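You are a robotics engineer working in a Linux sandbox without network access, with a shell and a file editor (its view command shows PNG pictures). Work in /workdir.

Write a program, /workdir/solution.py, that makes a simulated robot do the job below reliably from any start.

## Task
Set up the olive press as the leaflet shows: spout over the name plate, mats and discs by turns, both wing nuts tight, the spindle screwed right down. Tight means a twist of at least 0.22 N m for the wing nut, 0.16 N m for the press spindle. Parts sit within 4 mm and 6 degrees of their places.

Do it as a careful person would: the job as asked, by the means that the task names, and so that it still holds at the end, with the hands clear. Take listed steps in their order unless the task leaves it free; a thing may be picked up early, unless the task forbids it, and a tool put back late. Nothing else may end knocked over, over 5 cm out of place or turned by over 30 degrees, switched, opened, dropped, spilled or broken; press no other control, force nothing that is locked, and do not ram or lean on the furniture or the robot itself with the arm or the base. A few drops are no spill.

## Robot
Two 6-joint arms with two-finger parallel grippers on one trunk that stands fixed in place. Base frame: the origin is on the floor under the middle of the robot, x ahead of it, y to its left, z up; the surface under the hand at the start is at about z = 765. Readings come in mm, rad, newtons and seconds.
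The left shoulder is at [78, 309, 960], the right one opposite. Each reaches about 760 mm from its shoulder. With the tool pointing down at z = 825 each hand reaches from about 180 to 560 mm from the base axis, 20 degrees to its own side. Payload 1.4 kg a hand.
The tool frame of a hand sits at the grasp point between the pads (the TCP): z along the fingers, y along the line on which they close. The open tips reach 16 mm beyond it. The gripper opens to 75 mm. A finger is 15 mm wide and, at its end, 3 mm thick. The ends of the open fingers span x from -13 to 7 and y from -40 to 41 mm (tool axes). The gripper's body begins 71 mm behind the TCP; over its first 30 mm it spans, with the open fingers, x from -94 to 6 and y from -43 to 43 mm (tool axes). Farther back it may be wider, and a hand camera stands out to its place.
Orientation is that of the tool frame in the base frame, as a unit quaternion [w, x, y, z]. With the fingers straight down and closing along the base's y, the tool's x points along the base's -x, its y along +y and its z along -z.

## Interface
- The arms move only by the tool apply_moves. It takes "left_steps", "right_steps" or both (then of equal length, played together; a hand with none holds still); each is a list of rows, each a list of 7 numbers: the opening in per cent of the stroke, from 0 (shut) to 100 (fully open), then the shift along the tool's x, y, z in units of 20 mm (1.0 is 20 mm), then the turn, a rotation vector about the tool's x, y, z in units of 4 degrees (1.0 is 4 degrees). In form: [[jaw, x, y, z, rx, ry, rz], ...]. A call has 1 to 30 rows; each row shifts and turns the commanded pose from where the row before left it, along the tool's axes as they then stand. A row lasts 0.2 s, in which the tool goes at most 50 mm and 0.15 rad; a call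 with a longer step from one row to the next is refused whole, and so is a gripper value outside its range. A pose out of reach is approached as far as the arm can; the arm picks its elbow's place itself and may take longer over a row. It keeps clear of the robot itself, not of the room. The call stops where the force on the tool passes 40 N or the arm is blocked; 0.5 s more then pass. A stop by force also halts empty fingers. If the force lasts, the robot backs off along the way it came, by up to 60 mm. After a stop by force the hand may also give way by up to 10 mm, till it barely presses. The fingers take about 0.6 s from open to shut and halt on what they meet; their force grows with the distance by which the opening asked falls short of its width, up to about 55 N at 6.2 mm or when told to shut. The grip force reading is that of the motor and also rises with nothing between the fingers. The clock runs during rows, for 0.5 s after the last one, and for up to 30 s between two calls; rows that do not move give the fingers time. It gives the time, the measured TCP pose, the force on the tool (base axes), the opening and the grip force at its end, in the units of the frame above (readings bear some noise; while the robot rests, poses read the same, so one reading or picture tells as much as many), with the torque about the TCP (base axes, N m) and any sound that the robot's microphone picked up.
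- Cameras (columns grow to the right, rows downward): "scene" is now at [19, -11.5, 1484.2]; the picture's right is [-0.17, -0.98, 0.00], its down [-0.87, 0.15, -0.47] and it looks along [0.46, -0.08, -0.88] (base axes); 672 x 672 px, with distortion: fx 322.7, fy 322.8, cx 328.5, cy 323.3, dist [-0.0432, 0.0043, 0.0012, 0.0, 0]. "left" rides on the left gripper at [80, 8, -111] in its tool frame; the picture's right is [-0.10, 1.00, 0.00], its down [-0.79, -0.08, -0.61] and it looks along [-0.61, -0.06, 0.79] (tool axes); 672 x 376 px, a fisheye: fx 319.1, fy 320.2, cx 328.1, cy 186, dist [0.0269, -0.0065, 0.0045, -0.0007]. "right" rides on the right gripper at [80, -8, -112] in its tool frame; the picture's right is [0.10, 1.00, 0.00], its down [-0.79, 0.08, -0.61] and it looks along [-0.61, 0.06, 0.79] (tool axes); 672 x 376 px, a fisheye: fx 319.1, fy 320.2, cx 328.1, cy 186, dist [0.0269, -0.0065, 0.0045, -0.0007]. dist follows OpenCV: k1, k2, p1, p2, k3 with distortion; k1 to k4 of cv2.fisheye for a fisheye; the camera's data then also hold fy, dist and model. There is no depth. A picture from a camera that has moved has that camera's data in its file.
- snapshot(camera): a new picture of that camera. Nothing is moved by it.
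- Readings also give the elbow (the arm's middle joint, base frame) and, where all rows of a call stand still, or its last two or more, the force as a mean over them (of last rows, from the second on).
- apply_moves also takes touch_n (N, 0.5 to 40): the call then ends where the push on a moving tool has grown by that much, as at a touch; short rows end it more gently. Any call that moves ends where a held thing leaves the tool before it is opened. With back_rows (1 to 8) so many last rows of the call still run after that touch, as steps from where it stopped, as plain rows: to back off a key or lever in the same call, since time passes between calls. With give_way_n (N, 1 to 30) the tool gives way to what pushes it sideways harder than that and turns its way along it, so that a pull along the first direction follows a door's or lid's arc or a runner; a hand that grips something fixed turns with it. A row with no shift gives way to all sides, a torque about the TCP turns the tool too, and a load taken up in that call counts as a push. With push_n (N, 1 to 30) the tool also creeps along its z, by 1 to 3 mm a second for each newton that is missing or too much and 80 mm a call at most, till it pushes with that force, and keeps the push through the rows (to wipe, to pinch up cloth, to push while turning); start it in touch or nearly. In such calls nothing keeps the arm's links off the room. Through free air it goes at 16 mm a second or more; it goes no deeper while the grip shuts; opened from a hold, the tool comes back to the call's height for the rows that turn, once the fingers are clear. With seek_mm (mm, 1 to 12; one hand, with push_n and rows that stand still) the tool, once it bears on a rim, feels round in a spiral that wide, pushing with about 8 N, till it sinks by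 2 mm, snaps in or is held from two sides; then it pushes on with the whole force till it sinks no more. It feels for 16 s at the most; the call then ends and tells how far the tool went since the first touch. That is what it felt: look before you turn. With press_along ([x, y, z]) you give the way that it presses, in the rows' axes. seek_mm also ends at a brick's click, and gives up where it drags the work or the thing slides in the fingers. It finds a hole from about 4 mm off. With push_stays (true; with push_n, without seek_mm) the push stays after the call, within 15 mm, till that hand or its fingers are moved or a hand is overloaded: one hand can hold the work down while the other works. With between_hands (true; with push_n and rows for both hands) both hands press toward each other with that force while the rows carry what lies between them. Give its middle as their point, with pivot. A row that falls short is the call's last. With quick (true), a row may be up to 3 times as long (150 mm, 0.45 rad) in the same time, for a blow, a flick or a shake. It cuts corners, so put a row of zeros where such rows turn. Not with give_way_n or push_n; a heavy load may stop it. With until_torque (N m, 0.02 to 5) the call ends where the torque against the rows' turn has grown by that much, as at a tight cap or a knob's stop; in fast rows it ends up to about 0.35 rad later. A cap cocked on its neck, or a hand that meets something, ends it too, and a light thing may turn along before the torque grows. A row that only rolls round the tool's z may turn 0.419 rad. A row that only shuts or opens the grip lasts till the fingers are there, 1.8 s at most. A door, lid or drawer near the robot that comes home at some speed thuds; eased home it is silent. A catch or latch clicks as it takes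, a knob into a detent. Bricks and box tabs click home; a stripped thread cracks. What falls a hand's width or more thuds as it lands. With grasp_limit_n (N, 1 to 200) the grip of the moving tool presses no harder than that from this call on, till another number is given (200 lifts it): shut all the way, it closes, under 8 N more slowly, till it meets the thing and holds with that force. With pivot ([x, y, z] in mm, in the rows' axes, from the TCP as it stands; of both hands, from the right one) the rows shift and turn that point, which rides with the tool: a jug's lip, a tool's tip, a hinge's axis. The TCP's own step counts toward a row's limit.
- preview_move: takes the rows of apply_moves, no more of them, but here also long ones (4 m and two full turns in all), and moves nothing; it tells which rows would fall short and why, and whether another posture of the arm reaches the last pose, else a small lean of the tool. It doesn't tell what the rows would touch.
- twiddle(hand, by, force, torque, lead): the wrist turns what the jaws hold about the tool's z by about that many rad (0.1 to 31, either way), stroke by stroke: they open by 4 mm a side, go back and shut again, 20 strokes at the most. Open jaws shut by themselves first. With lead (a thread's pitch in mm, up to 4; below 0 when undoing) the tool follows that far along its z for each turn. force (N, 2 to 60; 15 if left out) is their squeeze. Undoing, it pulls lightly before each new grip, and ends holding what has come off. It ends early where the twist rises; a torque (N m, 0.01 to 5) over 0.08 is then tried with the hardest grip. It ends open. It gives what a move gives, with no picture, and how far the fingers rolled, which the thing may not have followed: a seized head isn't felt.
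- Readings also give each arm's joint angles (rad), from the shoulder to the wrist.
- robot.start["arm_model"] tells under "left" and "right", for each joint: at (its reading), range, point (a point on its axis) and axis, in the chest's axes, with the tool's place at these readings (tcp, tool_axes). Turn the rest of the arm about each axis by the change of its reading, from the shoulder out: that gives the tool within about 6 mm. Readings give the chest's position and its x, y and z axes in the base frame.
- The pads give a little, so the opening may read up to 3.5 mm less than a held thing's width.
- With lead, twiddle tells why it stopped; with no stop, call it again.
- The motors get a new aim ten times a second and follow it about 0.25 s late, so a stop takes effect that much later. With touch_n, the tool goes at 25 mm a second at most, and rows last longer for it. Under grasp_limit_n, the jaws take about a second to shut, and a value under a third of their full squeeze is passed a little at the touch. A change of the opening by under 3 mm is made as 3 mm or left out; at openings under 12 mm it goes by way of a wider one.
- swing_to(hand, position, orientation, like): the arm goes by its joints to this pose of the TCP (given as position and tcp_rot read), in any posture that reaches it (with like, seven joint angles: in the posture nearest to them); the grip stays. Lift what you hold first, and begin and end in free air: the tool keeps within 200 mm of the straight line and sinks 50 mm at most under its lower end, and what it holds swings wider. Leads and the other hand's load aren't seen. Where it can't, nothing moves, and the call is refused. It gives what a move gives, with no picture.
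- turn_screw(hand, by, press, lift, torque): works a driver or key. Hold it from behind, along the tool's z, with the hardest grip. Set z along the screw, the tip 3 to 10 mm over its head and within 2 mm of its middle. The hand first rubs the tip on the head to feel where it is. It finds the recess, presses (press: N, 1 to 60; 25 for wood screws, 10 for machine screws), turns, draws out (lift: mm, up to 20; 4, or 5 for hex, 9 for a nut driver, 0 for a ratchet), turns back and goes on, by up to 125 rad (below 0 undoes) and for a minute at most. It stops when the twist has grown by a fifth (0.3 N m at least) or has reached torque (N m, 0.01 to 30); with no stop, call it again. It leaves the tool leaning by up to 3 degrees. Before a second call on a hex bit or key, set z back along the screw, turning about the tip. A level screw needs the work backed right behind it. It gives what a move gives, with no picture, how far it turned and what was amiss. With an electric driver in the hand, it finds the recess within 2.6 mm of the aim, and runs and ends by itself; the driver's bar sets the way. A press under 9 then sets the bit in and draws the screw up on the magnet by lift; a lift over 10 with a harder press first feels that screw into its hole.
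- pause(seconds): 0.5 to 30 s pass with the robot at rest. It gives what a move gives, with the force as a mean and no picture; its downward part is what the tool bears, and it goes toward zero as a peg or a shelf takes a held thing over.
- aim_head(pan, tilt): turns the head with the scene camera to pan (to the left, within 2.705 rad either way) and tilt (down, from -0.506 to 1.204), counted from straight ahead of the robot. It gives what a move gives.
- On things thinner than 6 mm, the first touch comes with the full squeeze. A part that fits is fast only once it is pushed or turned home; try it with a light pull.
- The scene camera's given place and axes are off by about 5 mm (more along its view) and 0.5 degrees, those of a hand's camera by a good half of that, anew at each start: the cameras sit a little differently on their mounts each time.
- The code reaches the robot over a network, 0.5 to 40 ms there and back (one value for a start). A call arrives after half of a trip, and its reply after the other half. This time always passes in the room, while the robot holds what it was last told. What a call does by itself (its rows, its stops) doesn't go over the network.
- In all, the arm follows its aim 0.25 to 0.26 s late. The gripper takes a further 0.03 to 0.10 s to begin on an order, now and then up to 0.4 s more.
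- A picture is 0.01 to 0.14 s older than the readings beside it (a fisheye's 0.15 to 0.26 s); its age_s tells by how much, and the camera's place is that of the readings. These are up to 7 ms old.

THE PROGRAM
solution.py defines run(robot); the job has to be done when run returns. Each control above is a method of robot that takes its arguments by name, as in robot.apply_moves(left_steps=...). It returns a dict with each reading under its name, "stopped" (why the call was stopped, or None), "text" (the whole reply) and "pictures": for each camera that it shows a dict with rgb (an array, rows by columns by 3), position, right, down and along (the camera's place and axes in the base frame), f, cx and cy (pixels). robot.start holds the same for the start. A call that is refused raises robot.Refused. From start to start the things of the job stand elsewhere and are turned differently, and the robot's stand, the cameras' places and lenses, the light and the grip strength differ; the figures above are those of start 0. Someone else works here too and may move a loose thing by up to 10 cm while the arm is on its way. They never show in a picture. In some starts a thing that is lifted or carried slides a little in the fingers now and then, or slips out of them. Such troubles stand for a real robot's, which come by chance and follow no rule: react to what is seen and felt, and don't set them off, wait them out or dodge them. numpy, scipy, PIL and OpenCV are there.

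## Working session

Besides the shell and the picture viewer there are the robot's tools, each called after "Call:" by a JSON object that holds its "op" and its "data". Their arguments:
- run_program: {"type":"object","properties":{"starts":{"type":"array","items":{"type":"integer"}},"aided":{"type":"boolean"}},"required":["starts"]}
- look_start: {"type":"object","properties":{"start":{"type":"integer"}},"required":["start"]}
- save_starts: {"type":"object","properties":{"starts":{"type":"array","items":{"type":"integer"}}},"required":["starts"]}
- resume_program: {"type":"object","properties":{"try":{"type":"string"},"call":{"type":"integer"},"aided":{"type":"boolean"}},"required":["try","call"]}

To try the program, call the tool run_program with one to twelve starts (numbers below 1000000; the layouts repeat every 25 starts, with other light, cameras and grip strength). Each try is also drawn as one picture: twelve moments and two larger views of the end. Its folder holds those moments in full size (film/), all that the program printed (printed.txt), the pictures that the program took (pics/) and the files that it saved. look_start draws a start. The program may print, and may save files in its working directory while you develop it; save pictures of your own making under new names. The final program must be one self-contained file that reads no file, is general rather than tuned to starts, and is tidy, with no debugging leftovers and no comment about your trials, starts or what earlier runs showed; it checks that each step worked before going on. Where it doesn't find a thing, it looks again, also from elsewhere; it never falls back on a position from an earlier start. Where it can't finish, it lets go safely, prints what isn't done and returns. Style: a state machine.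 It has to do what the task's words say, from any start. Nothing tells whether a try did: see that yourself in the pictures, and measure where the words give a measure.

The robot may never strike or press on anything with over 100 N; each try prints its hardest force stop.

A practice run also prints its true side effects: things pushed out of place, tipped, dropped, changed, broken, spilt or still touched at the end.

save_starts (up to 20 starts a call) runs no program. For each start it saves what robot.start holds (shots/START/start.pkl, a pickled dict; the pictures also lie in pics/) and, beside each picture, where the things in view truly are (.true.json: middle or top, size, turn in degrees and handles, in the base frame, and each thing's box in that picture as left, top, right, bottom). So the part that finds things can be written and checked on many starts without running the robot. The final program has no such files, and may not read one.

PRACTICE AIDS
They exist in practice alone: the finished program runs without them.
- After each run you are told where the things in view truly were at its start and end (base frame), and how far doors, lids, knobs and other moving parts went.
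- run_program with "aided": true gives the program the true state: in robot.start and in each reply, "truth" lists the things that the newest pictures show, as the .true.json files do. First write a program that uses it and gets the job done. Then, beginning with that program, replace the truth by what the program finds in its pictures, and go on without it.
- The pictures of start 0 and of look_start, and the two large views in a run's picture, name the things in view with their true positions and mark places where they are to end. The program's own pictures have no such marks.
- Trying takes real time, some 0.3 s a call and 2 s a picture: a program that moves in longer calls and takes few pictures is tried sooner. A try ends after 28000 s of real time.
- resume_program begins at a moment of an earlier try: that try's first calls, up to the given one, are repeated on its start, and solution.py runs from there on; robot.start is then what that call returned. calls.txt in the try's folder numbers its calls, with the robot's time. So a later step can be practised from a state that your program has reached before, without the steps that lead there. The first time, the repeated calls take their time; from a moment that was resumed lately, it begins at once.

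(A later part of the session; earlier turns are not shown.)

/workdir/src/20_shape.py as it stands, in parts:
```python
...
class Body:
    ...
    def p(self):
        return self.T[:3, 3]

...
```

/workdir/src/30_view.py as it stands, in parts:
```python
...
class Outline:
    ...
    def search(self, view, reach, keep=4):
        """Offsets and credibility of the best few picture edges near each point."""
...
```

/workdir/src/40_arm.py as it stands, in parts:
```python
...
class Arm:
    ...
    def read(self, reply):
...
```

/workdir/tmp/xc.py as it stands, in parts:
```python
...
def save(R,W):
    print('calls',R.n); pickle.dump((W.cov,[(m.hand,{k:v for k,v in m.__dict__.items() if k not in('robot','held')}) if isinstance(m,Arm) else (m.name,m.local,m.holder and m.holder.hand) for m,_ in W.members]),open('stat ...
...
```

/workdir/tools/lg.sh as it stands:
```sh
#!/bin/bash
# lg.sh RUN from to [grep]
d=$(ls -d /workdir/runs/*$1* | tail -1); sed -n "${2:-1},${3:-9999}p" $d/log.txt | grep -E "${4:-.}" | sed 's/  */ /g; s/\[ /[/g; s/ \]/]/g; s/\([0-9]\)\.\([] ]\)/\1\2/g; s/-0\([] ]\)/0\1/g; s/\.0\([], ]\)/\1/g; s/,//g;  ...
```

View /workdir/tmp/m.png

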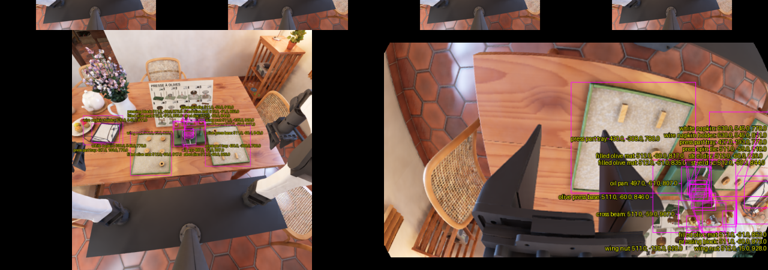

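Call:
{"op": "run_program", "data": {"starts": [50,53,54,55,56,61,62,63,66,67,69,71], "aided": true}}

```text
start 50: the program ran to its end; ended at 927 s after 426 calls; force stops 0; side effects: none; picture: runs/025_start50/film.png
truly, at the start (base frame, mm): olive press base middle [511.0, -60.0, 846.0], turned -90.0 degrees; oil pan middle [345.0, 235.0, 783.0], turned -18.0 degrees; centre pin middle [346.0, 129.0, 809.0], turned -88.0 degrees; steel disc middle [536.0, 140.0, 787.0], turned -88.0 degrees; filled olive mat middle [436.0, 136.0, 791.0], turned -88.0 degrees; steel disc middle [443.0, 237.0, 787.0], turned -88.0 degrees; filled olive mat middle [538.0, 240.0, 791.0], turned -88.0 degrees; filled olive mat middle [426.0, -238.0, 791.0], turned -91.0 degrees; cross beam middle [330.0, -306.0, 791.0], turned -91.0 degrees; pressing block middle [529.0, -357.0, 786.0], turned -91.0 degrees; wing nut middle [415.0, -316.0, 784.0], turned -21.0 degrees; wing nut middle [392.0, -364.0, 784.0], turned 168.0 degrees; press spindle middle [571.0, -277.0, 786.0], turned -128.0 degrees; press part tray middle [430.0, -308.0, 780.0], turned -91.0 degrees; press part tray middle [439.0, 202.0, 778.0], turned -88.0 degrees; wire napkin holder middle [630.0, 545.0, 811.0], turned 166.0 degrees
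truly, at the end (base frame, mm): olive press base middle [511.0, -60.0, 846.0], turned -90.0 degrees; oil pan middle [496.0, -60.0, 807.0], turned -90.0 degrees; steel disc middle [512.0, -61.0, 844.0], turned -110.0 degrees; filled olive mat middle [511.0, -60.0, 835.0], turned -157.0 degrees; steel disc middle [511.0, -60.0, 826.0], turned -158.0 degrees; filled olive mat middle [512.0, -60.0, 853.0], turned 152.0 degrees; filled olive mat middle [511.0, -61.0, 817.0], turned -39.0 degrees; cross beam middle [511.0, -61.0, 907.0], turned -90.0 degrees; pressing block middle [511.0, -59.0, 873.0], turned -52.0 degrees; wing nut middle [316.0, -60.0, 776.0], turned 13.0 degrees; wing nut middle [392.0, -364.0, 784.0], turned 168.0 degrees; press spindle middle [571.0, -277.0, 786.0], turned -128.0 degrees; press part tray middle [430.0, -308.0, 780.0], turned -91.0 degrees; press part tray middle [439.0, 202.0, 778.0], turned -88.0 degrees; wire napkin holder middle [630.0, 545.0, 811.0], turned 166.0 degrees; white napkin middle [630.0, 545.0, 778.0], its own corners [[723.0, 600.0, 777.0], [717.0, 602.0, 778.0], [718.0, 597.0, 779.0], [718.0, 595.0, 780.0]], 27% lying open

start 53: the program ran to its end; ended at 1700 s after 701 calls; force stops 0; side effects: none; picture: runs/025_start53/film.png
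truly, at the start (base frame, mm): olive press base middle [511.0, -60.0, 846.0], turned -90.0 degrees; oil pan middle [349.0, 230.0, 783.0], turned -21.0 degrees; centre pin middle [345.0, 124.0, 809.0], turned -91.0 degrees; steel disc middle [535.0, 125.0, 787.0], turned -91.0 degrees; filled olive mat middle [435.0, 127.0, 791.0], turned -91.0 degrees; steel disc middle [447.0, 227.0, 787.0], turned -91.0 degrees; filled olive mat middle [542.0, 225.0, 791.0], turned -91.0 degrees; filled olive mat middle [426.0, -238.0, 791.0], turned -91.0 degrees; cross beam middle [251.0, -340.0, 781.0], turned -92.0 degrees; pressing block middle [529.0, -357.0, 786.0], turned -91.0 degrees; wing nut middle [392.0, -327.0, 784.0], turned 99.0 degrees; wing nut middle [406.0, -395.0, 784.0], turned -112.0 degrees; press spindle middle [531.0, -250.0, 803.0], turned -81.0 degrees; press part tray middle [430.0, -308.0, 780.0], turned -91.0 degrees; press part tray middle [441.0, 192.0, 778.0], turned -91.0 degrees; wire napkin holder middle [630.0, 545.0, 811.0], turned 166.0 degrees
truly, at the end (base frame, mm): olive press base middle [511.0, -60.0, 846.0], turned -89.0 degrees; oil pan middle [496.0, -61.0, 807.0], turned -88.0 degrees; steel disc middle [511.0, -60.0, 844.0], turned -120.0 degrees; filled olive mat middle [512.0, -61.0, 835.0], turned -149.0 degrees; steel disc middle [512.0, -61.0, 826.0], turned -68.0 degrees; filled olive mat middle [511.0, -60.0, 853.0], turned -170.0 degrees; filled olive mat middle [512.0, -60.0, 817.0], turned -25.0 degrees; cross beam middle [510.0, -60.0, 907.0], turned 91.0 degrees; pressing block middle [512.0, -60.0, 873.0], turned -89.0 degrees; wing nut middle [512.0, -135.0, 935.0], turned 75.0 degrees; wing nut middle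 [510.0, 15.0, 928.0], turned -115.0 degrees; press spindle middle [531.0, -250.0, 803.0], turned -81.0 degrees; press part tray middle [430.0, -308.0, 780.0], turned -91.0 degrees; press part tray middle [442.0, 192.0, 778.0], turned -91.0 degrees; wire napkin holder middle [630.0, 545.0, 811.0], turned 166.0 degrees; white napkin middle [630.0, 545.0, 778.0], its own corners [[723.0, 600.0, 777.0], [717.0, 602.0, 778.0], [718.0, 597.0, 779.0], [718.0, 595.0, 780.0]], 27% lying open

start 54: the program ran to its end; ended at 767 s after 334 calls; force stops 0; side effects: none; picture: runs/025_start54/film.png
truly, at the start (base frame, mm): olive press base middle [511.0, -60.0, 846.0], turned -90.0 degrees; oil pan middle [347.0, 224.0, 783.0], turned -20.0 degrees; centre pin middle [345.0, 118.0, 809.0], turned -90.0 degrees; steel disc middle [535.0, 124.0, 787.0], turned -90.0 degrees; filled olive mat middle [435.0, 124.0, 791.0], turned -90.0 degrees; steel disc middle [445.0, 224.0, 787.0], turned -90.0 degrees; filled olive mat middle [540.0, 224.0, 791.0], turned -90.0 degrees; filled olive mat middle [426.0, -238.0, 791.0], turned -91.0 degrees; cross beam middle [330.0, -306.0, 791.0], turned -91.0 degrees; pressing block middle [529.0, -357.0, 786.0], turned -91.0 degrees; wing nut middle [445.0, -375.0, 784.0], turned 144.0 degrees; wing nut middle [395.0, -408.0, 785.0], turned 77.0 degrees; press spindle middle [564.0, -261.0, 785.0], turned -5.0 degrees; press part tray middle [430.0, -308.0, 780.0], turned -91.0 degrees; press part tray middle [440.0, 189.0, 778.0], turned -90.0 degrees; wire napkin holder middle [630.0, 545.0, 811.0], turned 166.0 degrees
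truly, at the end (base frame, mm): olive press base middle [511.0, -60.0, 846.0], turned -90.0 degrees; oil pan middle [497.0, -61.0, 807.0], turned -89.0 degrees; steel disc middle [512.0, -60.0, 826.0], turned -101.0 degrees; filled olive mat middle [510.0, -60.0, 835.0], turned -80.0 degrees; steel disc middle [511.0, -61.0, 844.0], turned -151.0 degrees; filled olive mat middle [511.0, -61.0, 853.0], turned 142.0 degrees; filled olive mat middle [511.0, -59.0, 817.0], turned -29.0 degrees; cross beam middle [511.0, -61.0, 907.0], turned -90.0 degrees; pressing block middle [510.0, -60.0, 873.0], turned -60.0 degrees; wing nut middle [445.0, -375.0, 784.0], turned 144.0 degrees; wing nut middle [393.0, -409.0, 785.0], turned 76.0 degrees; press spindle middle [564.0, -261.0, 785.0], turned -5.0 degrees; press part tray middle [430.0, -308.0, 780.0], turned -91.0 degrees; press part tray middle [440.0, 189.0, 778.0], turned -90.0 degrees; wire napkin holder middle [630.0, 545.0, 811.0], turned 166.0 degrees; white napkin middle [630.0, 545.0, 778.0], its own corners [[723.0, 600.0, 777.0], [717.0, 602.0, 778.0], [718.0, 597.0, 779.0], [718.0, 595.0, 780.0]], 27% lying open

start 55: the program ran to its end; ended at 3284 s after 1357 calls; force stops 0; side effects: none; picture: runs/025_start55/film.png
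truly, at the start (base frame, mm): olive press base middle [545.0, -6.0, 846.0], turned -90.0 degrees; oil pan middle [381.0, 277.0, 783.0], turned -20.0 degrees; centre pin middle [380.0, 171.0, 809.0], turned -90.0 degrees; steel disc middle [570.0, 176.0, 787.0], turned -90.0 degrees; filled olive mat middle [470.0, 176.0, 791.0], turned -90.0 degrees; steel disc middle [480.0, 276.0, 787.0], turned -90.0 degrees; filled olive mat middle [575.0, 276.0, 791.0], turned -90.0 degrees; filled olive mat middle [476.0, -188.0, 791.0], turned -91.0 degrees; cross beam middle [375.0, -367.0, 788.0], turned 92.0 degrees; pressing block middle [579.0, -307.0, 786.0], turned -91.0 degrees; wing nut middle [465.0, -266.0, 784.0], turned -21.0 degrees; wing nut middle [485.0, -343.0, 784.0], turned 92.0 degrees; press spindle middle [581.0, -200.0, 803.0], turned -81.0 degrees; press part tray middle [480.0, -258.0, 780.0], turned -91.0 degrees; press part tray middle [475.0, 241.0, 778.0], turned -90.0 degrees
truly, at the end (base frame, mm): olive press base middle [545.0, -6.0, 846.0], turned -90.0 degrees; oil pan middle [530.0, -7.0, 807.0], turned -89.0 degrees; steel disc middle [546.0, -8.0, 844.0], turned -83.0 degrees; filled olive mat middle [545.0, -8.0, 835.0], turned -168.0 degrees; steel disc middle [546.0, -6.0, 826.0], turned -162.0 degrees; filled olive mat middle [546.0, -8.0, 817.0], turned -58.0 degrees; filled olive mat middle [546.0, -6.0, 853.0], turned -52.0 degrees; cross beam middle [545.0, -6.0, 907.0], turned -90.0 degrees; pressing block middle [545.0, -7.0, 873.0], turned -100.0 degrees; wing nut middle [545.0, 69.0, 928.0], turned 63.0 degrees; wing nut middle [545.0, -81.0, 928.0], turned -157.0 degrees; press spindle middle [545.0, -6.0, 918.0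], turned -110.0 degrees; press part tray middle [480.0, -258.0, 780.0], turned -91.0 degrees; press part tray middle [475.0, 241.0, 778.0], turned -90.0 degrees

start 56: the program ran to its end; ended at 909 s after 404 calls; force stops 0; side effects: none; picture: runs/025_start56/film.png
truly, at the start (base frame, mm): olive press base middle [511.0, -60.0, 846.0], turned -90.0 degrees; oil pan middle [332.0, 228.0, 783.0], turned -20.0 degrees; centre pin middle [330.0, 122.0, 809.0], turned -90.0 degrees; steel disc middle [520.0, 128.0, 787.0], turned -90.0 degrees; filled olive mat middle [420.0, 127.0, 791.0], turned -90.0 degrees; steel disc middle [430.0, 227.0, 787.0], turned -90.0 degrees; filled olive mat middle [525.0, 228.0, 791.0], turned -90.0 degrees; filled olive mat middle [426.0, -238.0, 791.0], turned -91.0 degrees; cross beam middle [330.0, -306.0, 791.0], turned -91.0 degrees; pressing block middle [632.0, -361.0, 778.0], turned -59.0 degrees; wing nut middle [443.0, -323.0, 784.0], turned 30.0 degrees; wing nut middle [422.0, -412.0, 784.0], turned 166.0 degrees; press spindle middle [577.0, -231.0, 786.0], turned -59.0 degrees; press part tray middle [430.0, -308.0, 780.0], turned -91.0 degrees; press part tray middle [425.0, 192.0, 778.0], turned -90.0 degrees; wire napkin holder middle [630.0, 545.0, 811.0], turned 166.0 degrees
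truly, at the end (base frame, mm): olive press base middle [511.0, -60.0, 846.0], turned -90.0 degrees; oil pan middle [496.0, -60.0, 807.0], turned -91.0 degrees; steel disc middle [511.0, -61.0, 844.0], turned -117.0 degrees; filled olive mat middle [511.0, -60.0, 835.0], turned -84.0 degrees; steel disc middle [511.0, -61.0, 826.0], turned -170.0 degrees; filled olive mat middle [511.0, -60.0, 853.0], turned -80.0 degrees; filled olive mat middle [510.0, -61.0, 817.0], turned -31.0 degrees; cross beam middle [512.0, -60.0, 907.0], turned -90.0 degrees; pressing block middle [510.0, -59.0, 873.0], turned -58.0 degrees; wing nut middle [320.0, -69.0, 776.0], turned -1.0 degrees; wing nut middle [422.0, -412.0, 784.0], turned 166.0 degrees; press spindle middle [577.0, -231.0, 786.0], turned -59.0 degrees; press part tray middle [430.0, -308.0, 780.0], turned -91.0 degrees; press part tray middle [425.0, 192.0, 778.0], turned -90.0 degrees; wire napkin holder middle [630.0, 545.0, 811.0], turned 166.0 degrees; white napkin middle [630.0, 545.0, 778.0], its own corners [[723.0, 600.0, 777.0], [717.0, 602.0, 778.0], [718.0, 597.0, 779.0], [718.0, 595.0, 780.0]], 27% lying open

start 61: the program ran to its end; ended at 1494 s after 624 calls; force stops 0; side effects: none; picture: runs/025_start61/film.png
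truly, at the start (base frame, mm): olive press base middle [511.0, -60.0, 846.0], turned -90.0 degrees; oil pan middle [329.0, 234.0, 783.0], turned -22.0 degrees; centre pin middle [323.0, 128.0, 809.0], turned -92.0 degrees; steel disc middle [513.0, 126.0, 787.0], turned -92.0 degrees; filled olive mat middle [413.0, 130.0, 791.0], turned -92.0 degrees; steel disc middle [427.0, 229.0, 787.0], turned -92.0 degrees; filled olive mat middle [522.0, 226.0, 791.0], turned -92.0 degrees; filled olive mat middle [426.0, -238.0, 791.0], turned -91.0 degrees; cross beam middle [291.0, -375.0, 788.0], turned 99.0 degrees; pressing block middle [636.0, -358.0, 778.0], turned -30.0 degrees; wing nut middle [392.0, -331.0, 784.0], turned 173.0 degrees; wing nut middle [381.0, -446.0, 776.0], turned -4.0 degrees; press spindle middle [531.0, -250.0, 803.0], turned -81.0 degrees; press part tray middle [430.0, -308.0, 780.0], turned -91.0 degrees; press part tray middle [421.0, 195.0, 778.0], turned -92.0 degrees; olive press leaflet middle [708.0, -84.0, 898.0], turned -93.0 degrees
truly, at the end (base frame, mm): olive press base middle [511.0, -60.0, 846.0], turned -90.0 degrees; oil pan middle [497.0, -60.0, 807.0], turned -90.0 degrees; steel disc middle [512.0, -60.0, 844.0], turned -138.0 degrees; filled olive mat middle [511.0, -60.0, 835.0], turned -162.0 degrees; steel disc middle [512.0, -60.0, 826.0], turned 145.0 degrees; filled olive mat middle [512.0, -60.0, 853.0], turned -64.0 degrees; filled olive mat middle [512.0, -59.0, 817.0], turned -41.0 degrees; cross beam middle [511.0, -61.0, 907.0], turned -90.0 degrees; pressing block middle [511.0, -61.0, 873.0], turned 60.0 degrees; wing nut middle [511.0, 15.0, 928.0], turned -159.0 degrees; wing nut middle [381.0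, -446.0, 776.0], turned -4.0 degrees; press spindle middle [531.0, -250.0, 803.0], turned -81.0 degrees; olive press leaflet middle [711.0, -85.0, 898.0], turned -92.0 degrees; press part tray middle [421.0, 195.0, 778.0], turned -92.0 degrees; press part tray middle [430.0, -308.0, 780.0], turned -91.0 degrees

start 62: the program ran to its end; ended at 2840 s after 1160 calls; force stops 0; side effects: none; picture: runs/025_start62/film.png
truly, at the start (base frame, mm): olive press base middle [511.0, -60.0, 846.0], turned -90.0 degrees; oil pan middle [336.0, 237.0, 783.0], turned -18.0 degrees; centre pin middle [338.0, 131.0, 809.0], turned -88.0 degrees; steel disc middle [528.0, 143.0, 787.0], turned -88.0 degrees; filled olive mat middle [428.0, 140.0, 791.0], turned -88.0 degrees; steel disc middle [434.0, 240.0, 787.0], turned -88.0 degrees; filled olive mat middle [529.0, 243.0, 791.0], turned -88.0 degrees; filled olive mat middle [426.0, -238.0, 791.0], turned -91.0 degrees; cross beam middle [262.0, -371.0, 782.0], turned -88.0 degrees; pressing block middle [529.0, -357.0, 786.0], turned -91.0 degrees; wing nut middle [478.0, -301.0, 784.0], turned -170.0 degrees; wing nut middle [378.0, -360.0, 784.0], turned 169.0 degrees; press spindle middle [531.0, -250.0, 803.0], turned -81.0 degrees; press part tray middle [430.0, -308.0, 780.0], turned -91.0 degrees; press part tray middle [430.0, 205.0, 778.0], turned -88.0 degrees; wire napkin holder middle [630.0, 545.0, 811.0], turned 166.0 degrees
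truly, at the end (base frame, mm): olive press base middle [511.0, -60.0, 846.0], turned -90.0 degrees; oil pan middle [496.0, -60.0, 807.0], turned -90.0 degrees; steel disc middle [512.0, -61.0, 826.0], turned -149.0 degrees; filled olive mat middle [512.0, -60.0, 835.0], turned -50.0 degrees; steel disc middle [512.0, -61.0, 844.0], turned 172.0 degrees; filled olive mat middle [512.0, -62.0, 853.0], turned 156.0 degrees; filled olive mat middle [511.0, -60.0, 817.0], turned -22.0 degrees; cross beam middle [511.0, -60.0, 907.0], turned 90.0 degrees; pressing block middle [511.0, -61.0, 873.0], turned -42.0 degrees; wing nut middle [511.0, 15.0, 928.0], turned -154.0 degrees; wing nut middle [511.0, -135.0, 928.0], turned -173.0 degrees; press spindle middle [511.0, -60.0, 918.0], turned -120.0 degrees; press part tray middle [430.0, -308.0, 780.0], turned -91.0 degrees; press part tray middle [430.0, 205.0, 778.0], turned -88.0 degrees; wire napkin holder middle [630.0, 545.0, 811.0], turned 166.0 degrees; white napkin middle [630.0, 545.0, 778.0], its own corners [[723.0, 600.0, 777.0], [717.0, 602.0, 778.0], [718.0, 597.0, 779.0], [718.0, 595.0, 780.0]], 27% lying open

start 63: the program ran to its end; ended at 1776 s after 641 calls; force stops 0; side effects: none; picture: runs/025_start63/film.png
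truly, at the start (base frame, mm): olive press base middle [511.0, -60.0, 846.0], turned -90.0 degrees; oil pan middle [335.0, 239.0, 783.0], turned -19.0 degrees; centre pin middle [336.0, 133.0, 809.0], turned -89.0 degrees; steel disc middle [525.0, 142.0, 787.0], turned -89.0 degrees; filled olive mat middle [425.0, 140.0, 791.0], turned -89.0 degrees; steel disc middle [433.0, 240.0, 787.0], turned -89.0 degrees; filled olive mat middle [528.0, 242.0, 791.0], turned -89.0 degrees; filled olive mat middle [426.0, -238.0, 791.0], turned -91.0 degrees; cross beam middle [290.0, -352.0, 788.0], turned 93.0 degrees; pressing block middle [546.0, -322.0, 786.0], turned -163.0 degrees; wing nut middle [437.0, -316.0, 784.0], turned 144.0 degrees; wing nut middle [369.0, -331.0, 784.0], turned 143.0 degrees; press spindle middle [557.0, -225.0, 803.0], turned 25.0 degrees; press part tray middle [430.0, -308.0, 780.0], turned -91.0 degrees; press part tray middle [429.0, 205.0, 778.0], turned -89.0 degrees; wire napkin holder middle [630.0, 545.0, 811.0], turned 166.0 degrees
truly, at the end (base frame, mm): olive press base middle [511.0, -60.0, 846.0], turned -90.0 degrees; oil pan middle [496.0, -61.0, 807.0], turned -90.0 degrees; centre pin middle [516.0, -60.0, 837.0], turned -178.0 degrees; steel disc middle [514.0, -61.0, 826.0], turned -121.0 degrees; filled olive mat middle [516.0, -60.0, 835.0], turned -142.0 degrees; steel disc middle [416.0, -59.0, 767.0], turned -161.0 degrees; filled olive mat middle [528.0, 242.0, 791.0], turned -89.0 degrees; filled olive mat middle [513.0, -60.0, 817.0], turned -25.0 degrees; cross beam middle [290.0, -352.0, 788.0], turned 93.0 degrees; pressing block middle [546.0, -322.0, 786.0], turned -163.0 degrees; wing nut middle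 [437.0, -316.0, 784.0], turned 144.0 degrees; wing nut middle [369.0, -331.0, 784.0], turned 143.0 degrees; press spindle middle [557.0, -225.0, 803.0], turned 25.0 degrees; press part tray middle [430.0, -308.0, 780.0], turned -91.0 degrees; press part tray middle [429.0, 205.0, 778.0], turned -89.0 degrees; wire napkin holder middle [630.0, 545.0, 811.0], turned 166.0 degrees

start 66: the program ran to its end; ended at 781 s after 332 calls; force stops 0; side effects: none; picture: runs/025_start66/film.png
truly, at the start (base frame, mm): olive press base middle [552.0, -14.0, 846.0], turned -89.0 degrees; oil pan middle [358.0, 249.0, 784.0], turned -98.0 degrees; centre pin middle [378.0, 175.0, 809.0], turned -91.0 degrees; steel disc middle [569.0, 175.0, 787.0], turned -91.0 degrees; filled olive mat middle [469.0, 177.0, 791.0], turned -91.0 degrees; steel disc middle [481.0, 277.0, 787.0], turned -91.0 degrees; filled olive mat middle [576.0, 275.0, 791.0], turned -91.0 degrees; filled olive mat middle [476.0, -188.0, 791.0], turned -91.0 degrees; cross beam middle [340.0, -275.0, 789.0], turned 75.0 degrees; pressing block middle [579.0, -307.0, 786.0], turned -91.0 degrees; wing nut middle [492.0, -263.0, 784.0], turned 58.0 degrees; wing nut middle [478.0, -326.0, 784.0], turned 9.0 degrees; press spindle middle [581.0, -200.0, 803.0], turned -81.0 degrees; press part tray middle [480.0, -258.0, 780.0], turned -91.0 degrees; press part tray middle [475.0, 242.0, 778.0], turned -91.0 degrees
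truly, at the end (base frame, mm): olive press base middle [552.0, -14.0, 846.0], turned -89.0 degrees; oil pan middle [538.0, -14.0, 807.0], turned -89.0 degrees; centre pin middle [553.0, -14.0, 837.0], turned -103.0 degrees; steel disc middle [553.0, -14.0, 826.0], turned -127.0 degrees; filled olive mat middle [553.0, -13.0, 835.0], turned -52.0 degrees; steel disc middle [554.0, -15.0, 844.0], turned -174.0 degrees; filled olive mat middle [576.0, 275.0, 791.0], turned -91.0 degrees; filled olive mat middle [553.0, -14.0, 817.0], turned -32.0 degrees; cross beam middle [340.0, -275.0, 789.0], turned 75.0 degrees; pressing block middle [579.0, -307.0, 786.0], turned -91.0 degrees; wing nut middle [492.0, -263.0, 784.0], turned 58.0 degrees; wing nut middle [478.0, -326.0, 784.0], turned 9.0 degrees; press spindle middle [581.0, -200.0, 803.0], turned -81.0 degrees; press part tray middle [480.0, -258.0, 780.0], turned -91.0 degrees; olive press leaflet middle [771.0, -29.0, 898.0], turned -89.0 degrees; press part tray middle [475.0, 242.0, 778.0], turned -91.0 degrees

start 67: the program ran to its end; ended at 2239 s after 934 calls; force stops 0; side effects: none; picture: runs/025_start67/film.png
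truly, at the start (base frame, mm): olive press base middle [511.0, -60.0, 846.0], turned -90.0 degrees; oil pan middle [338.0, 232.0, 783.0], turned -22.0 degrees; centre pin middle [333.0, 126.0, 809.0], turned -92.0 degrees; steel disc middle [523.0, 125.0, 787.0], turned -92.0 degrees; filled olive mat middle [423.0, 128.0, 791.0], turned -92.0 degrees; steel disc middle [436.0, 228.0, 787.0], turned -92.0 degrees; filled olive mat middle [531.0, 225.0, 791.0], turned -92.0 degrees; filled olive mat middle [426.0, -238.0, 791.0], turned -91.0 degrees; cross beam middle [330.0, -306.0, 791.0], turned -91.0 degrees; pressing block middle [626.0, -346.0, 778.0], turned 173.0 degrees; wing nut middle [399.0, -311.0, 784.0], turned 95.0 degrees; wing nut middle [450.0, -358.0, 784.0], turned 7.0 degrees; press spindle middle [556.0, -231.0, 785.0], turned -167.0 degrees; press part tray middle [430.0, -308.0, 780.0], turned -91.0 degrees; press part tray middle [430.0, 193.0, 778.0], turned -92.0 degrees; wire napkin holder middle [630.0, 545.0, 811.0], turned 166.0 degrees
truly, at the end (base frame, mm): olive press base middle [511.0, -60.0, 846.0], turned -90.0 degrees; oil pan middle [497.0, -61.0, 807.0], turned -89.0 degrees; steel disc middle [513.0, -60.0, 826.0], turned -154.0 degrees; filled olive mat middle [512.0, -60.0, 835.0], turned -117.0 degrees; steel disc middle [513.0, -60.0, 844.0], turned -173.0 degrees; filled olive mat middle [511.0, -60.0, 853.0], turned 178.0 degrees; filled olive mat middle [513.0, -60.0, 817.0], turned -11.0 degrees; cross beam middle [512.0, -60.0, 907.0], turned -90.0 degrees; pressing block middle [511.0, -59.0, 873.0], turned 174.0 degrees; wing nut middle [511.0, 15.0, 928.0], turned 78.0 degrees; wing nut middle [512.0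, -135.0, 928.0], turned 55.0 degrees; press spindle middle [554.0, -231.0, 785.0], turned -167.0 degrees; press part tray middle [430.0, -308.0, 780.0], turned -91.0 degrees; press part tray middle [430.0, 193.0, 778.0], turned -92.0 degrees; wire napkin holder middle [630.0, 545.0, 811.0], turned 166.0 degrees; white napkin middle [630.0, 545.0, 778.0], its own corners [[723.0, 600.0, 777.0], [717.0, 602.0, 778.0], [718.0, 597.0, 779.0], [718.0, 595.0, 780.0]], 27% lying open

start 69: the program ran to its end; ended at 2676 s after 1078 calls; force stops 0; side effects: none; picture: runs/025_start69/film.png
truly, at the start (base frame, mm): olive press base middle [511.0, -60.0, 846.0], turned -90.0 degrees; oil pan middle [322.0, 231.0, 783.0], turned -88.0 degrees; centre pin middle [332.0, 131.0, 809.0], turned -95.0 degrees; steel disc middle [522.0, 120.0, 787.0], turned -95.0 degrees; filled olive mat middle [423.0, 129.0, 791.0], turned -95.0 degrees; steel disc middle [441.0, 227.0, 787.0], turned -95.0 degrees; filled olive mat middle [536.0, 219.0, 791.0], turned -95.0 degrees; filled olive mat middle [426.0, -238.0, 791.0], turned -91.0 degrees; cross beam middle [321.0, -240.0, 790.0], turned -101.0 degrees; pressing block middle [613.0, -363.0, 778.0], turned 120.0 degrees; wing nut middle [459.0, -328.0, 784.0], turned -162.0 degrees; wing nut middle [383.0, -385.0, 784.0], turned 89.0 degrees; press spindle middle [531.0, -250.0, 803.0], turned -81.0 degrees; press part tray middle [430.0, -308.0, 780.0], turned -91.0 degrees; press part tray middle [433.0, 193.0, 778.0], turned -95.0 degrees; wire napkin holder middle [630.0, 545.0, 811.0], turned 166.0 degrees
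truly, at the end (base frame, mm): olive press base middle [511.0, -60.0, 846.0], turned -90.0 degrees; oil pan middle [496.0, -60.0, 807.0], turned -90.0 degrees; steel disc middle [512.0, -59.0, 826.0], turned -105.0 degrees; filled olive mat middle [511.0, -59.0, 835.0], turned -169.0 degrees; steel disc middle [511.0, -59.0, 844.0], turned 144.0 degrees; filled olive mat middle [511.0, -60.0, 853.0], turned -127.0 degrees; filled olive mat middle [512.0, -59.0, 817.0], turned 180.0 degrees; cross beam middle [511.0, -59.0, 907.0], turned -90.0 degrees; pressing block middle [511.0, -59.0, 873.0], turned -171.0 degrees; wing nut middle [511.0, 15.0, 928.0], turned -162.0 degrees; wing nut middle [511.0, -135.0, 928.0], turned -152.0 degrees; press spindle middle [511.0, -59.0, 918.0], turned -133.0 degrees; press part tray middle [430.0, -308.0, 780.0], turned -91.0 degrees; press part tray middle [433.0, 193.0, 778.0], turned -95.0 degrees; wire napkin holder middle [630.0, 545.0, 811.0], turned 166.0 degrees; white napkin middle [630.0, 545.0, 778.0], its own corners [[723.0, 600.0, 777.0], [717.0, 602.0, 778.0], [718.0, 597.0, 779.0], [718.0, 595.0, 780.0]], 27% lying open

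start 71: the program ran to its end; ended at 1883 s after 804 calls; force stops 0; side effects: none; picture: runs/025_start71/film.png
truly, at the start (base frame, mm): olive press base middle [511.0, -60.0, 846.0], turned -90.0 degrees; oil pan middle [326.0, 273.0, 783.0], turned -158.0 degrees; centre pin middle [331.0, 129.0, 809.0], turned -92.0 degrees; steel disc middle [521.0, 128.0, 787.0], turned -92.0 degrees; filled olive mat middle [421.0, 131.0, 791.0], turned -92.0 degrees; steel disc middle [434.0, 231.0, 787.0], turned -92.0 degrees; filled olive mat middle [529.0, 228.0, 791.0], turned -92.0 degrees; filled olive mat middle [426.0, -238.0, 791.0], turned -91.0 degrees; cross beam middle [297.0, -358.0, 790.0], turned 64.0 degrees; pressing block middle [535.0, -347.0, 786.0], turned 68.0 degrees; wing nut middle [413.0, -302.0, 784.0], turned 29.0 degrees; wing nut middle [446.0, -386.0, 784.0], turned 43.0 degrees; press spindle middle [570.0, -219.0, 786.0], turned -64.0 degrees; press part tray middle [428.0, 196.0, 778.0], turned -92.0 degrees; press part tray middle [430.0, -308.0, 780.0], turned -91.0 degrees
truly, at the end (base frame, mm): olive press base middle [511.0, -60.0, 846.0], turned -90.0 degrees; oil pan middle [497.0, -60.0, 807.0], turned -90.0 degrees; steel disc middle [513.0, -60.0, 844.0], turned -106.0 degrees; filled olive mat middle [512.0, -61.0, 835.0], turned -171.0 degrees; steel disc middle [513.0, -61.0, 826.0], turned -46.0 degrees; filled olive mat middle [512.0, -60.0, 853.0], turned -32.0 degrees; filled olive mat middle [512.0, -61.0, 817.0], turned -38.0 degrees; cross beam middle [512.0, -60.0, 907.0], turned 91.0 degrees; pressing block middle [511.0, -61.0, 873.0], turned 107.0 degrees; wing nut middle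 [511.0, 15.0, 928.0], turned 2.0 degrees; wing nut middle [618.0, 86.0, 777.0], turned 123.0 degrees; press spindle middle [570.0, -219.0, 786.0], turned -64.0 degrees; press part tray middle [430.0, -308.0, 780.0], turned -91.0 degrees; press part tray middle [428.0, 196.0, 778.0], turned -92.0 degrees; wire napkin holder middle [630.0, 545.0, 811.0], turned 166.0 degrees; white napkin middle [630.0, 545.0, 778.0], its own corners [[723.0, 600.0, 777.0], [717.0, 602.0, 778.0], [718.0, 597.0, 779.0], [718.0, 595.0, 780.0]], 27% lying open
```

```bash
cd /workdir; cat > tools/sm.sh <<'EOF'
#!/bin/bash
# sm.sh RUN : setbacks of each start of a run, with line numbers
for d in $(ls -d /workdir/runs/$1*); do echo "== $(basename $d) $(grep -E '^[0-9]+ [0-9]+s' $d/log.txt | tail -1 | cut -d' ' -f1,2)"; grep -nE '^[A-Z]|SOUND|Error|File|STOP' $d/log.txt | grep -v 'torque grew' | sed 's/Setback with the //' | awk -F: '{k=$0; sub(/^[0-9]+:/,"",k); if(k==p){c++}else{if(p!="")print n": "p(c>1?" x"c:""); p=k;n=$1;c=1}} END{print n": "p(c>1?" x"c:"")}' | cut -c1-${W:-120} | head -${H:-8}; done
EOF
chmod +x tools/sm.sh; tools/sm.sh 025
```

```text
== 025_start50 422 1699s
== 025_start53 698 3041s
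== 025_start54 331 1262s
== 025_start55 1354 5805s
== 025_start56 400 1504s
== 025_start61 611 2616s
== 025_start62 1157 4706s
== 025_start63 637 2991s
== 025_start66 330 1174s
== 025_start67 933 4051s
== 025_start69 1076 4798s
== 025_start71 802 3284sawk: cmd. line:1: error: attempt to use non-function `p' in function call
awk: cmd. line:1: error: attempt to use non-function `p' in function call
awk: cmd. line:1: error: attempt to use non-function `p' in function call
awk: cmd. line:1: error: attempt to use non-function `p' in function call
awk: cmd. line:1: error: attempt to use non-function `p' in function call
awk: cmd. line:1: error: attempt to use non-function `p' in function call
awk: cmd. line:1: error: attempt to use non-function `p' in function call
awk: cmd. line:1: error: attempt to use non-function `p' in function call
awk: cmd. line:1: error: attempt to use non-function `p' in function call
awk: cmd. line:1: error: attempt to use non-function `p' in function call
awk: cmd. line:1: error: attempt to use non-function `p' in function call
awk: cmd. line:1: error: attempt to use non-function `p' in function call
awk: cmd. line:1: error: attempt to use non-function `p' in function call
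awk: cmd. line:1: error: attempt to use non-function `p' in function call
awk: cmd. line:1: error: attempt to use non-function `p' in function call
awk: cmd. line:1: error: attempt to use non-function `p' in function call
awk: cmd. line:1: error: attempt to use non-function `p' in function call
awk: cmd. line:1: error: attempt to use non-function `p' in function call
awk: cmd. line:1: error: attempt to use non-function `p' in function call
awk: cmd. line:1: error: attempt to use non-function `p' in function call
awk: cmd. line:1: error: attempt to use non-function `p' in function call
awk: cmd. line:1: error: attempt to use non-function `p' in function call
awk: cmd. line:1: error: attempt to use non-function `p' in function call
awk: cmd. line:1: error: attempt to use non-function `p' in function call
```

```bash
cd /workdir && rm tools/sm.sh; cat > tools/sm.py <<'EOF'
# sm.py RUN [maxlines]: setbacks per start with log line numbers
import sys,glob,re
H=int(sys.argv[2]) if len(sys.argv)>2 else 7
for d in sorted(glob.glob('/workdir/runs/%s*/'%sys.argv[1])):
    L=open(d+'log.txt').read().split('\n'); last=[l for l in L if re.match(r'\d+ \d+s',l)][-1]
    print('==',d.split('/')[-2],*last.split()[:2]); seen={}
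    for i,l in enumerate(L):
        l=re.sub(r'^( +settle \d)+','',l)
        if re.search(r'^[A-Z]|SOUND|Error|STOP',l) and 'torque grew' not in l: seen.setdefault(l.replace('Setback with the ','').strip()[:110],[]).append(i+1)
    for k,v in list(seen.items())[:H]: print(' ',v[0],k,'x%d'%len(v) if len(v)>1 else '')
EOF
python tools/sm.py 025
```

```text
== 025_start50 422 1699s
  152 nut: it does not show between the fingers. x14
  235 Not done: nut, nut, spindle. 
== 025_start53 698 3041s
  26 STOP 26 stopped in row 8 (left hand): the held thing left the tool; the commanded pose is now the measured one 
  27 pan: stopped in row 8 (left hand): the held thing left the tool; the commanded pose is now the measured one. 
  73 disc: it is not where it was. 
  156 nut: it is not where it was. 
  277 nut: a pose is out of the left arm's reach. 
  316 nut: no free way for the left arm. x14
  344 Not done: nut, spindle. 
== 025_start54 331 1262s
  119 beam: something is in the fingers' way. 
  147 nut: it does not show between the fingers. 
  150 nut: it cannot be put anywhere as it is held. x13
  188 Not done: nut, nut, spindle. 
== 025_start55 1354 5805s
  137 nut: it is not where it was. 
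  153 nut: it does not show between the fingers. 
  261 nut: a pose is out of the left arm's reach. 
  439 spindle: it does not go onto the beam. 
  463 spindle: something is in the fingers' way. x2
  523 spindle: the fingers shut to 13 mm, not 10. x3
  563 The press is set up. 
== 025_start56 400 1504s
  157 nut: it does not show between the fingers. x14
  240 Not done: nut, nut, spindle. 
== 025_start61 611 2616s
  267 Traceback (most recent call last): 
  278 ValueError: min() iterable argument is empty 
== 025_start62 1157 4706s
  259 nut: it is not where it was. 
  478 The press is set up. 
== 025_start63 637 2991s
  35 pin: something is in the fingers' way. 
  92 disc: the base or a tray is not where it was. x14
  509 Not done: disc, mat, block, beam, nut, nut, spindle. 
== 025_start66 330 1174s
  59 pan: a pose is out of the right arm's reach. 
  70 STOP 123 stopped in row 20 (right hand): the held thing left the tool; the commanded pose is now the measured  
  71 pan: stopped in row 20 (right hand): the held thing left the tool; the commanded pose is now the measured one. 
  171 Traceback (most recent call last): 
  182 ValueError: min() iterable argument is empty 
== 025_start67 933 4051s
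  374 spindle: no grip takes it to its seat. x14
  454 Not done: spindle. 
== 025_start69 1076 4798s
  461 The press is set up. 
== 025_start71 802 3284s
  26 STOP 27 stopped in row 4 (left hand): the held thing left the tool; the commanded pose is now the measured one 
  27 pan: stopped in row 4 (left hand): the held thing left the tool; the commanded pose is now the measured one. 
  43 pan: it is not where it was. 
  168 nut: it does not show between the fingers. x11
  183 SOUND 362 heard: thud 
  187 nut: it is not on its seat. 
  347 nut: something is in the fingers' way. 
```

```bash
cd /workdir && export W=105; tools/lg.sh 025_start50 135 160; tools/lg.sh 025_start54 140 150;  tools/lg.sh 025_start56 140 157
```

```text
 [64]l beam 0.48/104 d1.0/0.6 [512.2 -62.2 934.7] y180 t0.4 T [511 -60] z925 y-90 t3 LOW leaflet 0.22/71
 [65]r beam 0.19/88 d0.1/0 [512.2 -62.2 934.7] y180 t0.4 T [511 -60] z925 y-90 t3 LOW beam 0.19/88
 settle 4 lower False mouth [0.5 0.6 30] from [-0.9 -1.5 5] to [0.4 -1.7 5.5]
 [66]l beam 0.46/104 d1.7/0.8 [511.9 -60.4 937.1] y179 t0.5 T [511 -58] z929 y-90 t3 LOW leaflet 0.19/72
 [67]r beam 0.51/96 d2.5/1 [511.9 -60.8 934.6] y179 t1.4 T [511 -58] z929 y-90 t3
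 settle 4 lower True mouth [-0.8 -0.1 30] from [0.2 0.7 4.1] to [0 -1.3 0.6]
337 1431s INSPECT beam 
 [68]r beam 0.54/123 d0.8/0.4 [512.9 -62.2 896.8] y180 t0.5 T [511 -61] z897 y-90 t0
 [69]l beam 0.47/100 d0.5/0.3 [513.2 -61.9 896.6] y-180 t0.4 T [511 -61] z897 y-90 t0 LOW leaflet 0.18/69
339 1436s PICK nut right w19 o35 p33 h0
 [70]r nut 0.54/43 d0.5/1 [415.6 -317 772] y-21 t2.2 T [415 -316] z773 y-21 t0 LOW leaflet 0.20/41
 closed 18.7 miss [-0.1 1.1 0.4]
 [71]r nut 0.50/38 d0.7/17 [415.2 -316.1 795.8] y-38 t2.6 T [415 -315] z796 y-21 t0
349 1459s CARRY nut 
351 1473s FIT nut right w20 o36 p35 h59
 [72]r nut 0.26/38 d0.3/0.2 [513.2 13.2 935.5] y20 t0.6 T [511 14] z935 y37 t2 LOW leaflet 0.21/62
 [73]r nut 0.30/34 d7.1/0 [516.8 19.2 934.2] y20 t0.6 T [511 14] z935 y37 t2 LOW leaflet 0.20/62
Setback with the nut: it does not show between the fingers.
355 1482s RECOVER nut 
355 1482s CARRY nut 
357 1489s FIT nut right w20 o36 p35 h59
 [74]r nut 0.30/34 d0.4/0.1 [511 15.9 935.3] y20 t0.4 T [505 11] z936 y37 t2 LOW leaflet 0.17/61
 [75]r nut 0.30/34 d0.0/0 [511 15.9 935.3] y20 t0.4 T [505 11] z936 y37 t2 LOW leaflet 0.16/61
Setback with the nut: it does not show between the fingers.
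360 1498s RECOVER nut 
360 1498s CARRY nut 
 [65]r beam 0.61/120 d1.0/0.6 [507.3 -62.6 896.4] y179 t0.5 T [511 -61] z897 y-90 t0
 [66]l beam 0.68/88 d0.3/0.2 [507.6 -62.5 896.5] y180 t0.4 T [511 -61] z897 y-90 t0
320 1218s PICK nut right w19 o35 p41 h-80
 [67]r nut 0.44/55 d0.6/1.6 [390.3 -410.8 773.8] y-104 t6.6 T [395 -408] z772 y77 t6
 closed 18.7 miss [-1.3 -0.9 -0.3]
 [68]r nut 0.23/37 d0.0/40 [388.2 -409.9 797.6] y-144 t6.7 T [393 -409] z795 y76 t6
 [69]r nut 0.24/36 d7.1/0 [389.2 -416.8 797.1] y-144 t6.7 T [393 -409] z795 y76 t6
Setback with the nut: it does not show between the fingers.
331 1246s RECOVER nut 
331 1246s CARRY nut 
Setback with the nut: it cannot be put anywhere as it is held.
 [66]l beam 0.58/104 d2.2/1.6 [326.7 -307.2 803.3] y179 t1.3 T [327 -304] z799 y-91 t1 LOW nut 0.12/27
300 1143s CARRY beam 
301 1150s FIT beam left w33 o49 p48 h-91
 [67]l beam 0.40/104 d1.4/0.3 [507 -64 940.2] y180 t0.1 T [507 -61] z934 y-90 t2 LOW leaflet 0.12/71
 [68]r beam 0.58/82 d2.1/0.8 [506.6 -63.9 938.2] y179 t0.8 T [507 -61] z934 y-90 t2 LOW leaflet 0.22/47
 settle 4 lower True mouth [0.1 0 30] from [-0.9 -0.3 5] to [0.1 -1.8 0.7]
317 1220s INSPECT beam 
 [69]r beam 0.56/115 d0.7/0.3 [511.4 -63.4 897.2] y180 t0.4 T [512 -60] z897 y-90 t0 LOW leaflet 0.14/46
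 [70]l beam 0.50/102 d1.0/0.2 [511.8 -62.7 896.6] y180 t0.3 T [512 -60] z897 y-90 t0 LOW leaflet 0.20/71
319 1224s PICK nut right w19 o35 p33 h54
 [71]r nut 0.61/55 d0.7/1.5 [441.8 -325.9 773.1] y29 t2.2 T [443 -323] z773 y30 t0 LOW leaflet 0.15/43
 closed 18.6 miss [-0.2 -0.7 0.3]
 [72]r nut 0.53/38 d0.6/1.4 [442.1 -325.8 796.6] y29 t1.5 T [443 -324] z796 y30 t0 LOW leaflet 0.09/38
328 1247s CARRY nut 
329 1260s FIT nut right w20 o36 p34 h63
 [73]r nut 0.27/41 d0.4/0.1 [511.6 12 939.8] y40 t0.1 T [512 15] z937 y40 t1
 [74]r nut 0.27/39 d5.0/0 [512.8 14.4 935.6] y40 t0.1 T [512 15] z937 y40 t1
Setback with the nut: it does not show between the fingers.
```

```bash
cd /workdir && cat tools/lk.py; python tools/lk.py 025_start50 71,72 2 3 45 nut; cp tmp/m.png tmp/a.png; python tools/lk.py 025_start56 72,73 2 3 45 nut; python -c "
from PIL import Image
a,b=Image.open('tmp/a.png'),Image.open('tmp/m.png'); c=Image.new('RGB',(a.width+b.width,a.height)); c.paste(a,(0,0)); c.paste(b,(a.width,0)); c.save('tmp/m.png'); print(c.size)"
```

```text
# lk.py RUN i,i,i cols scale [radius [body]] : logged looks with overlay
exec(open('/workdir/tools/dev.py').read())
L=pickle.load(open(sorted(glob.glob('/workdir/runs/*%s*/log.pkl'%sys.argv[1]))[-1],'rb')); ims=[]
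for i in map(int,sys.argv[2].split(',')):
    d=L[i]; v=View(dict(d['pic'],rgb=cv2.imdecode(d['pic']['rgb'],1))); B=[]
    if 'T' in d:
        v.T=d['T']; v.free=np.unpackbits(d['free']).reshape(v.free.shape); B=[Body(n,SHAPES[n],T) for n,T in d['bodies']]
    crop=None
    if len(sys.argv)>5:
        p=apply(d['tool'],[0,0,15]) if 'tool' in d else np.array([480,-60,800.])
        if len(sys.argv)>6: p=min((b.p for b in B if b.name==sys.argv[6]),key=lambda q:np.linalg.norm(q-p))+HEIGHT.get(sys.argv[6],20)/2*UP
        crop=(v.project(p),float(sys.argv[5]))
    ims.append(draw(v,B if not os.environ.get('RAW') else [],scale=float(sys.argv[4]),crop=crop,label='%d %s'%(i,d.get('tag',''))))
sheet(ims,int(sys.argv[3]))
(1080, 270)
```

View /workdir/tmp/m.png

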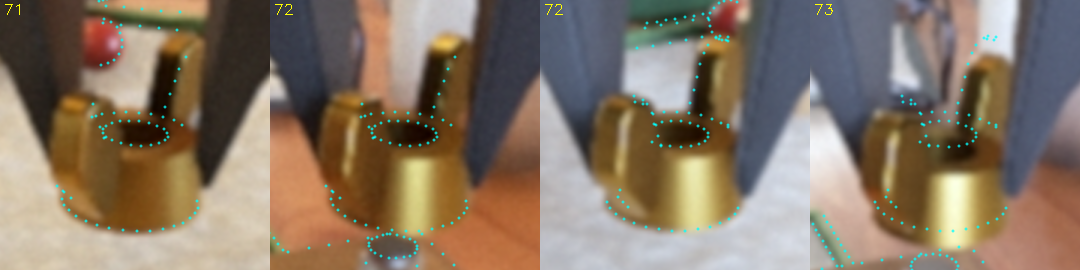

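```bash
cd /workdir && cat > tools/held.py <<'EOF'
# held.py RUN : true slip of held parts in the tool's frame (from truth), and estimate errors
exec(open('/workdir/tools/dev.py').read())
import re
for d in sorted(glob.glob('/workdir/runs/%s*/'%sys.argv[1])):
    out=[]; st=None; seq=[]
    def flush():
        if seq and (max(abs(s[2]) for s in seq)>2.9 or min(s[1] for s in seq if s[4]==hand)<0.33): out.append('%s:'%nm+' '.join('%d%s %.2f/%+.0f%s'%(s[0],s[4],s[1],s[2],'t%+.0f'%s[3] if abs(s[3])>2.5 else '') for s in seq[:5]))
    for l in open(d+'log.txt'):
        m=re.search(r'\d+ \d+s ([A-Z_]+) (\w*) ?(\w*)',l)
        if m:
            st=m[1]
            if st in('PICK','INSPECT'): flush(); seq=[]; held=False; nm=m[2]; hand=m[3][:1]
        if 'closed' in l and st=='PICK': held=True
        m=re.search(r'\[(\d+)\](\w) \w+ ([\d.]+)/\d+ d\S+ \[(.*?)\] y\S+ t(\S+) TRUE \[.*?\] z(\S+) y\S+ t(\d+)',l)
        if m and st in('PICK','FIT') and held: seq.append((int(m[1]),float(m[3]),float(m[6])-float(m[4].split()[2]),int(m[7])-float(m[5]),m[2]))
    flush(); print(d[-3:-1],' | '.join(out).replace('0.','.'))
EOF
python tools/held.py 025
```

```text
50 beam:57l .54/-6 58l .43/-12t+4 59r .21/-12t+4 60l .45/-12t+4 61r .19/-12t+4 | nut:71r .50/+0t-3 72r .26/-0 73r .30/+1 74r .30/+1 75r .30/+1
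53 pin:17r .58/+3t-3 18r .66/+3t+3 19l .50/+2 | disc:31r .61/-14 32r .69/-1 33l .62/-1 | beam:61r .58/-17t+3 62r .71/-2 63l .72/-1 64r .65/-1 65l .74/-0
54 beam:56l .54/-4 57l .44/-7 58r .52/-7 59l .66/-3 60r .72/-2 | nut:68r .23/-3 69r .24/-2
55 beam:55r .48/-8 56r .41/-5 57l .59/-4 58r .40/-6 59l .61/-5 | nut:68r .41/+0 69r .25/-0 70r .26/-1t-29 71r .20/-10t+29 72r .42/-11
56 beam:66l .58/-4 67l .40/-6 68r .58/-4 | nut:72r .53/-1 73r .27/-3 74r .27/+1 75r .28/+1 76r .29/+1
61 beam:64r .50/-4 65r .37/-6 66l .48/-5 67r .59/-2 68l .66/-1
62 beam:57r .52/-9
63 
66 pan:18r .63/-0 19r .65/-2 20l .55/-2 21r .64/-3 22l .55/-3
67 pin:13r .47/-7t-7 14r .45/-8t+6 15l .33/-8t+6 16r .46/-7t+7 17l .38/-6t+7 | disc:31l .79/-1 32l .45/-6 33r .29/-6
69 pin:13r .65/+3t-3 14r .65/+3t+4 15l .54/+2t+4 | beam:55r .49/-4 56r .48/-0 57l .70/-0
71 beam:66r .60/-6 67r .52/-2 68l .68/-2 | nut:72r .46/-1 73r .32/-0 74r .32/-0 75r .31/+0 76r .31/+0 | nut:89r .48/+0 90r .31/+1 91r .32/+1 92r .31/+1 93r .31/+1
```

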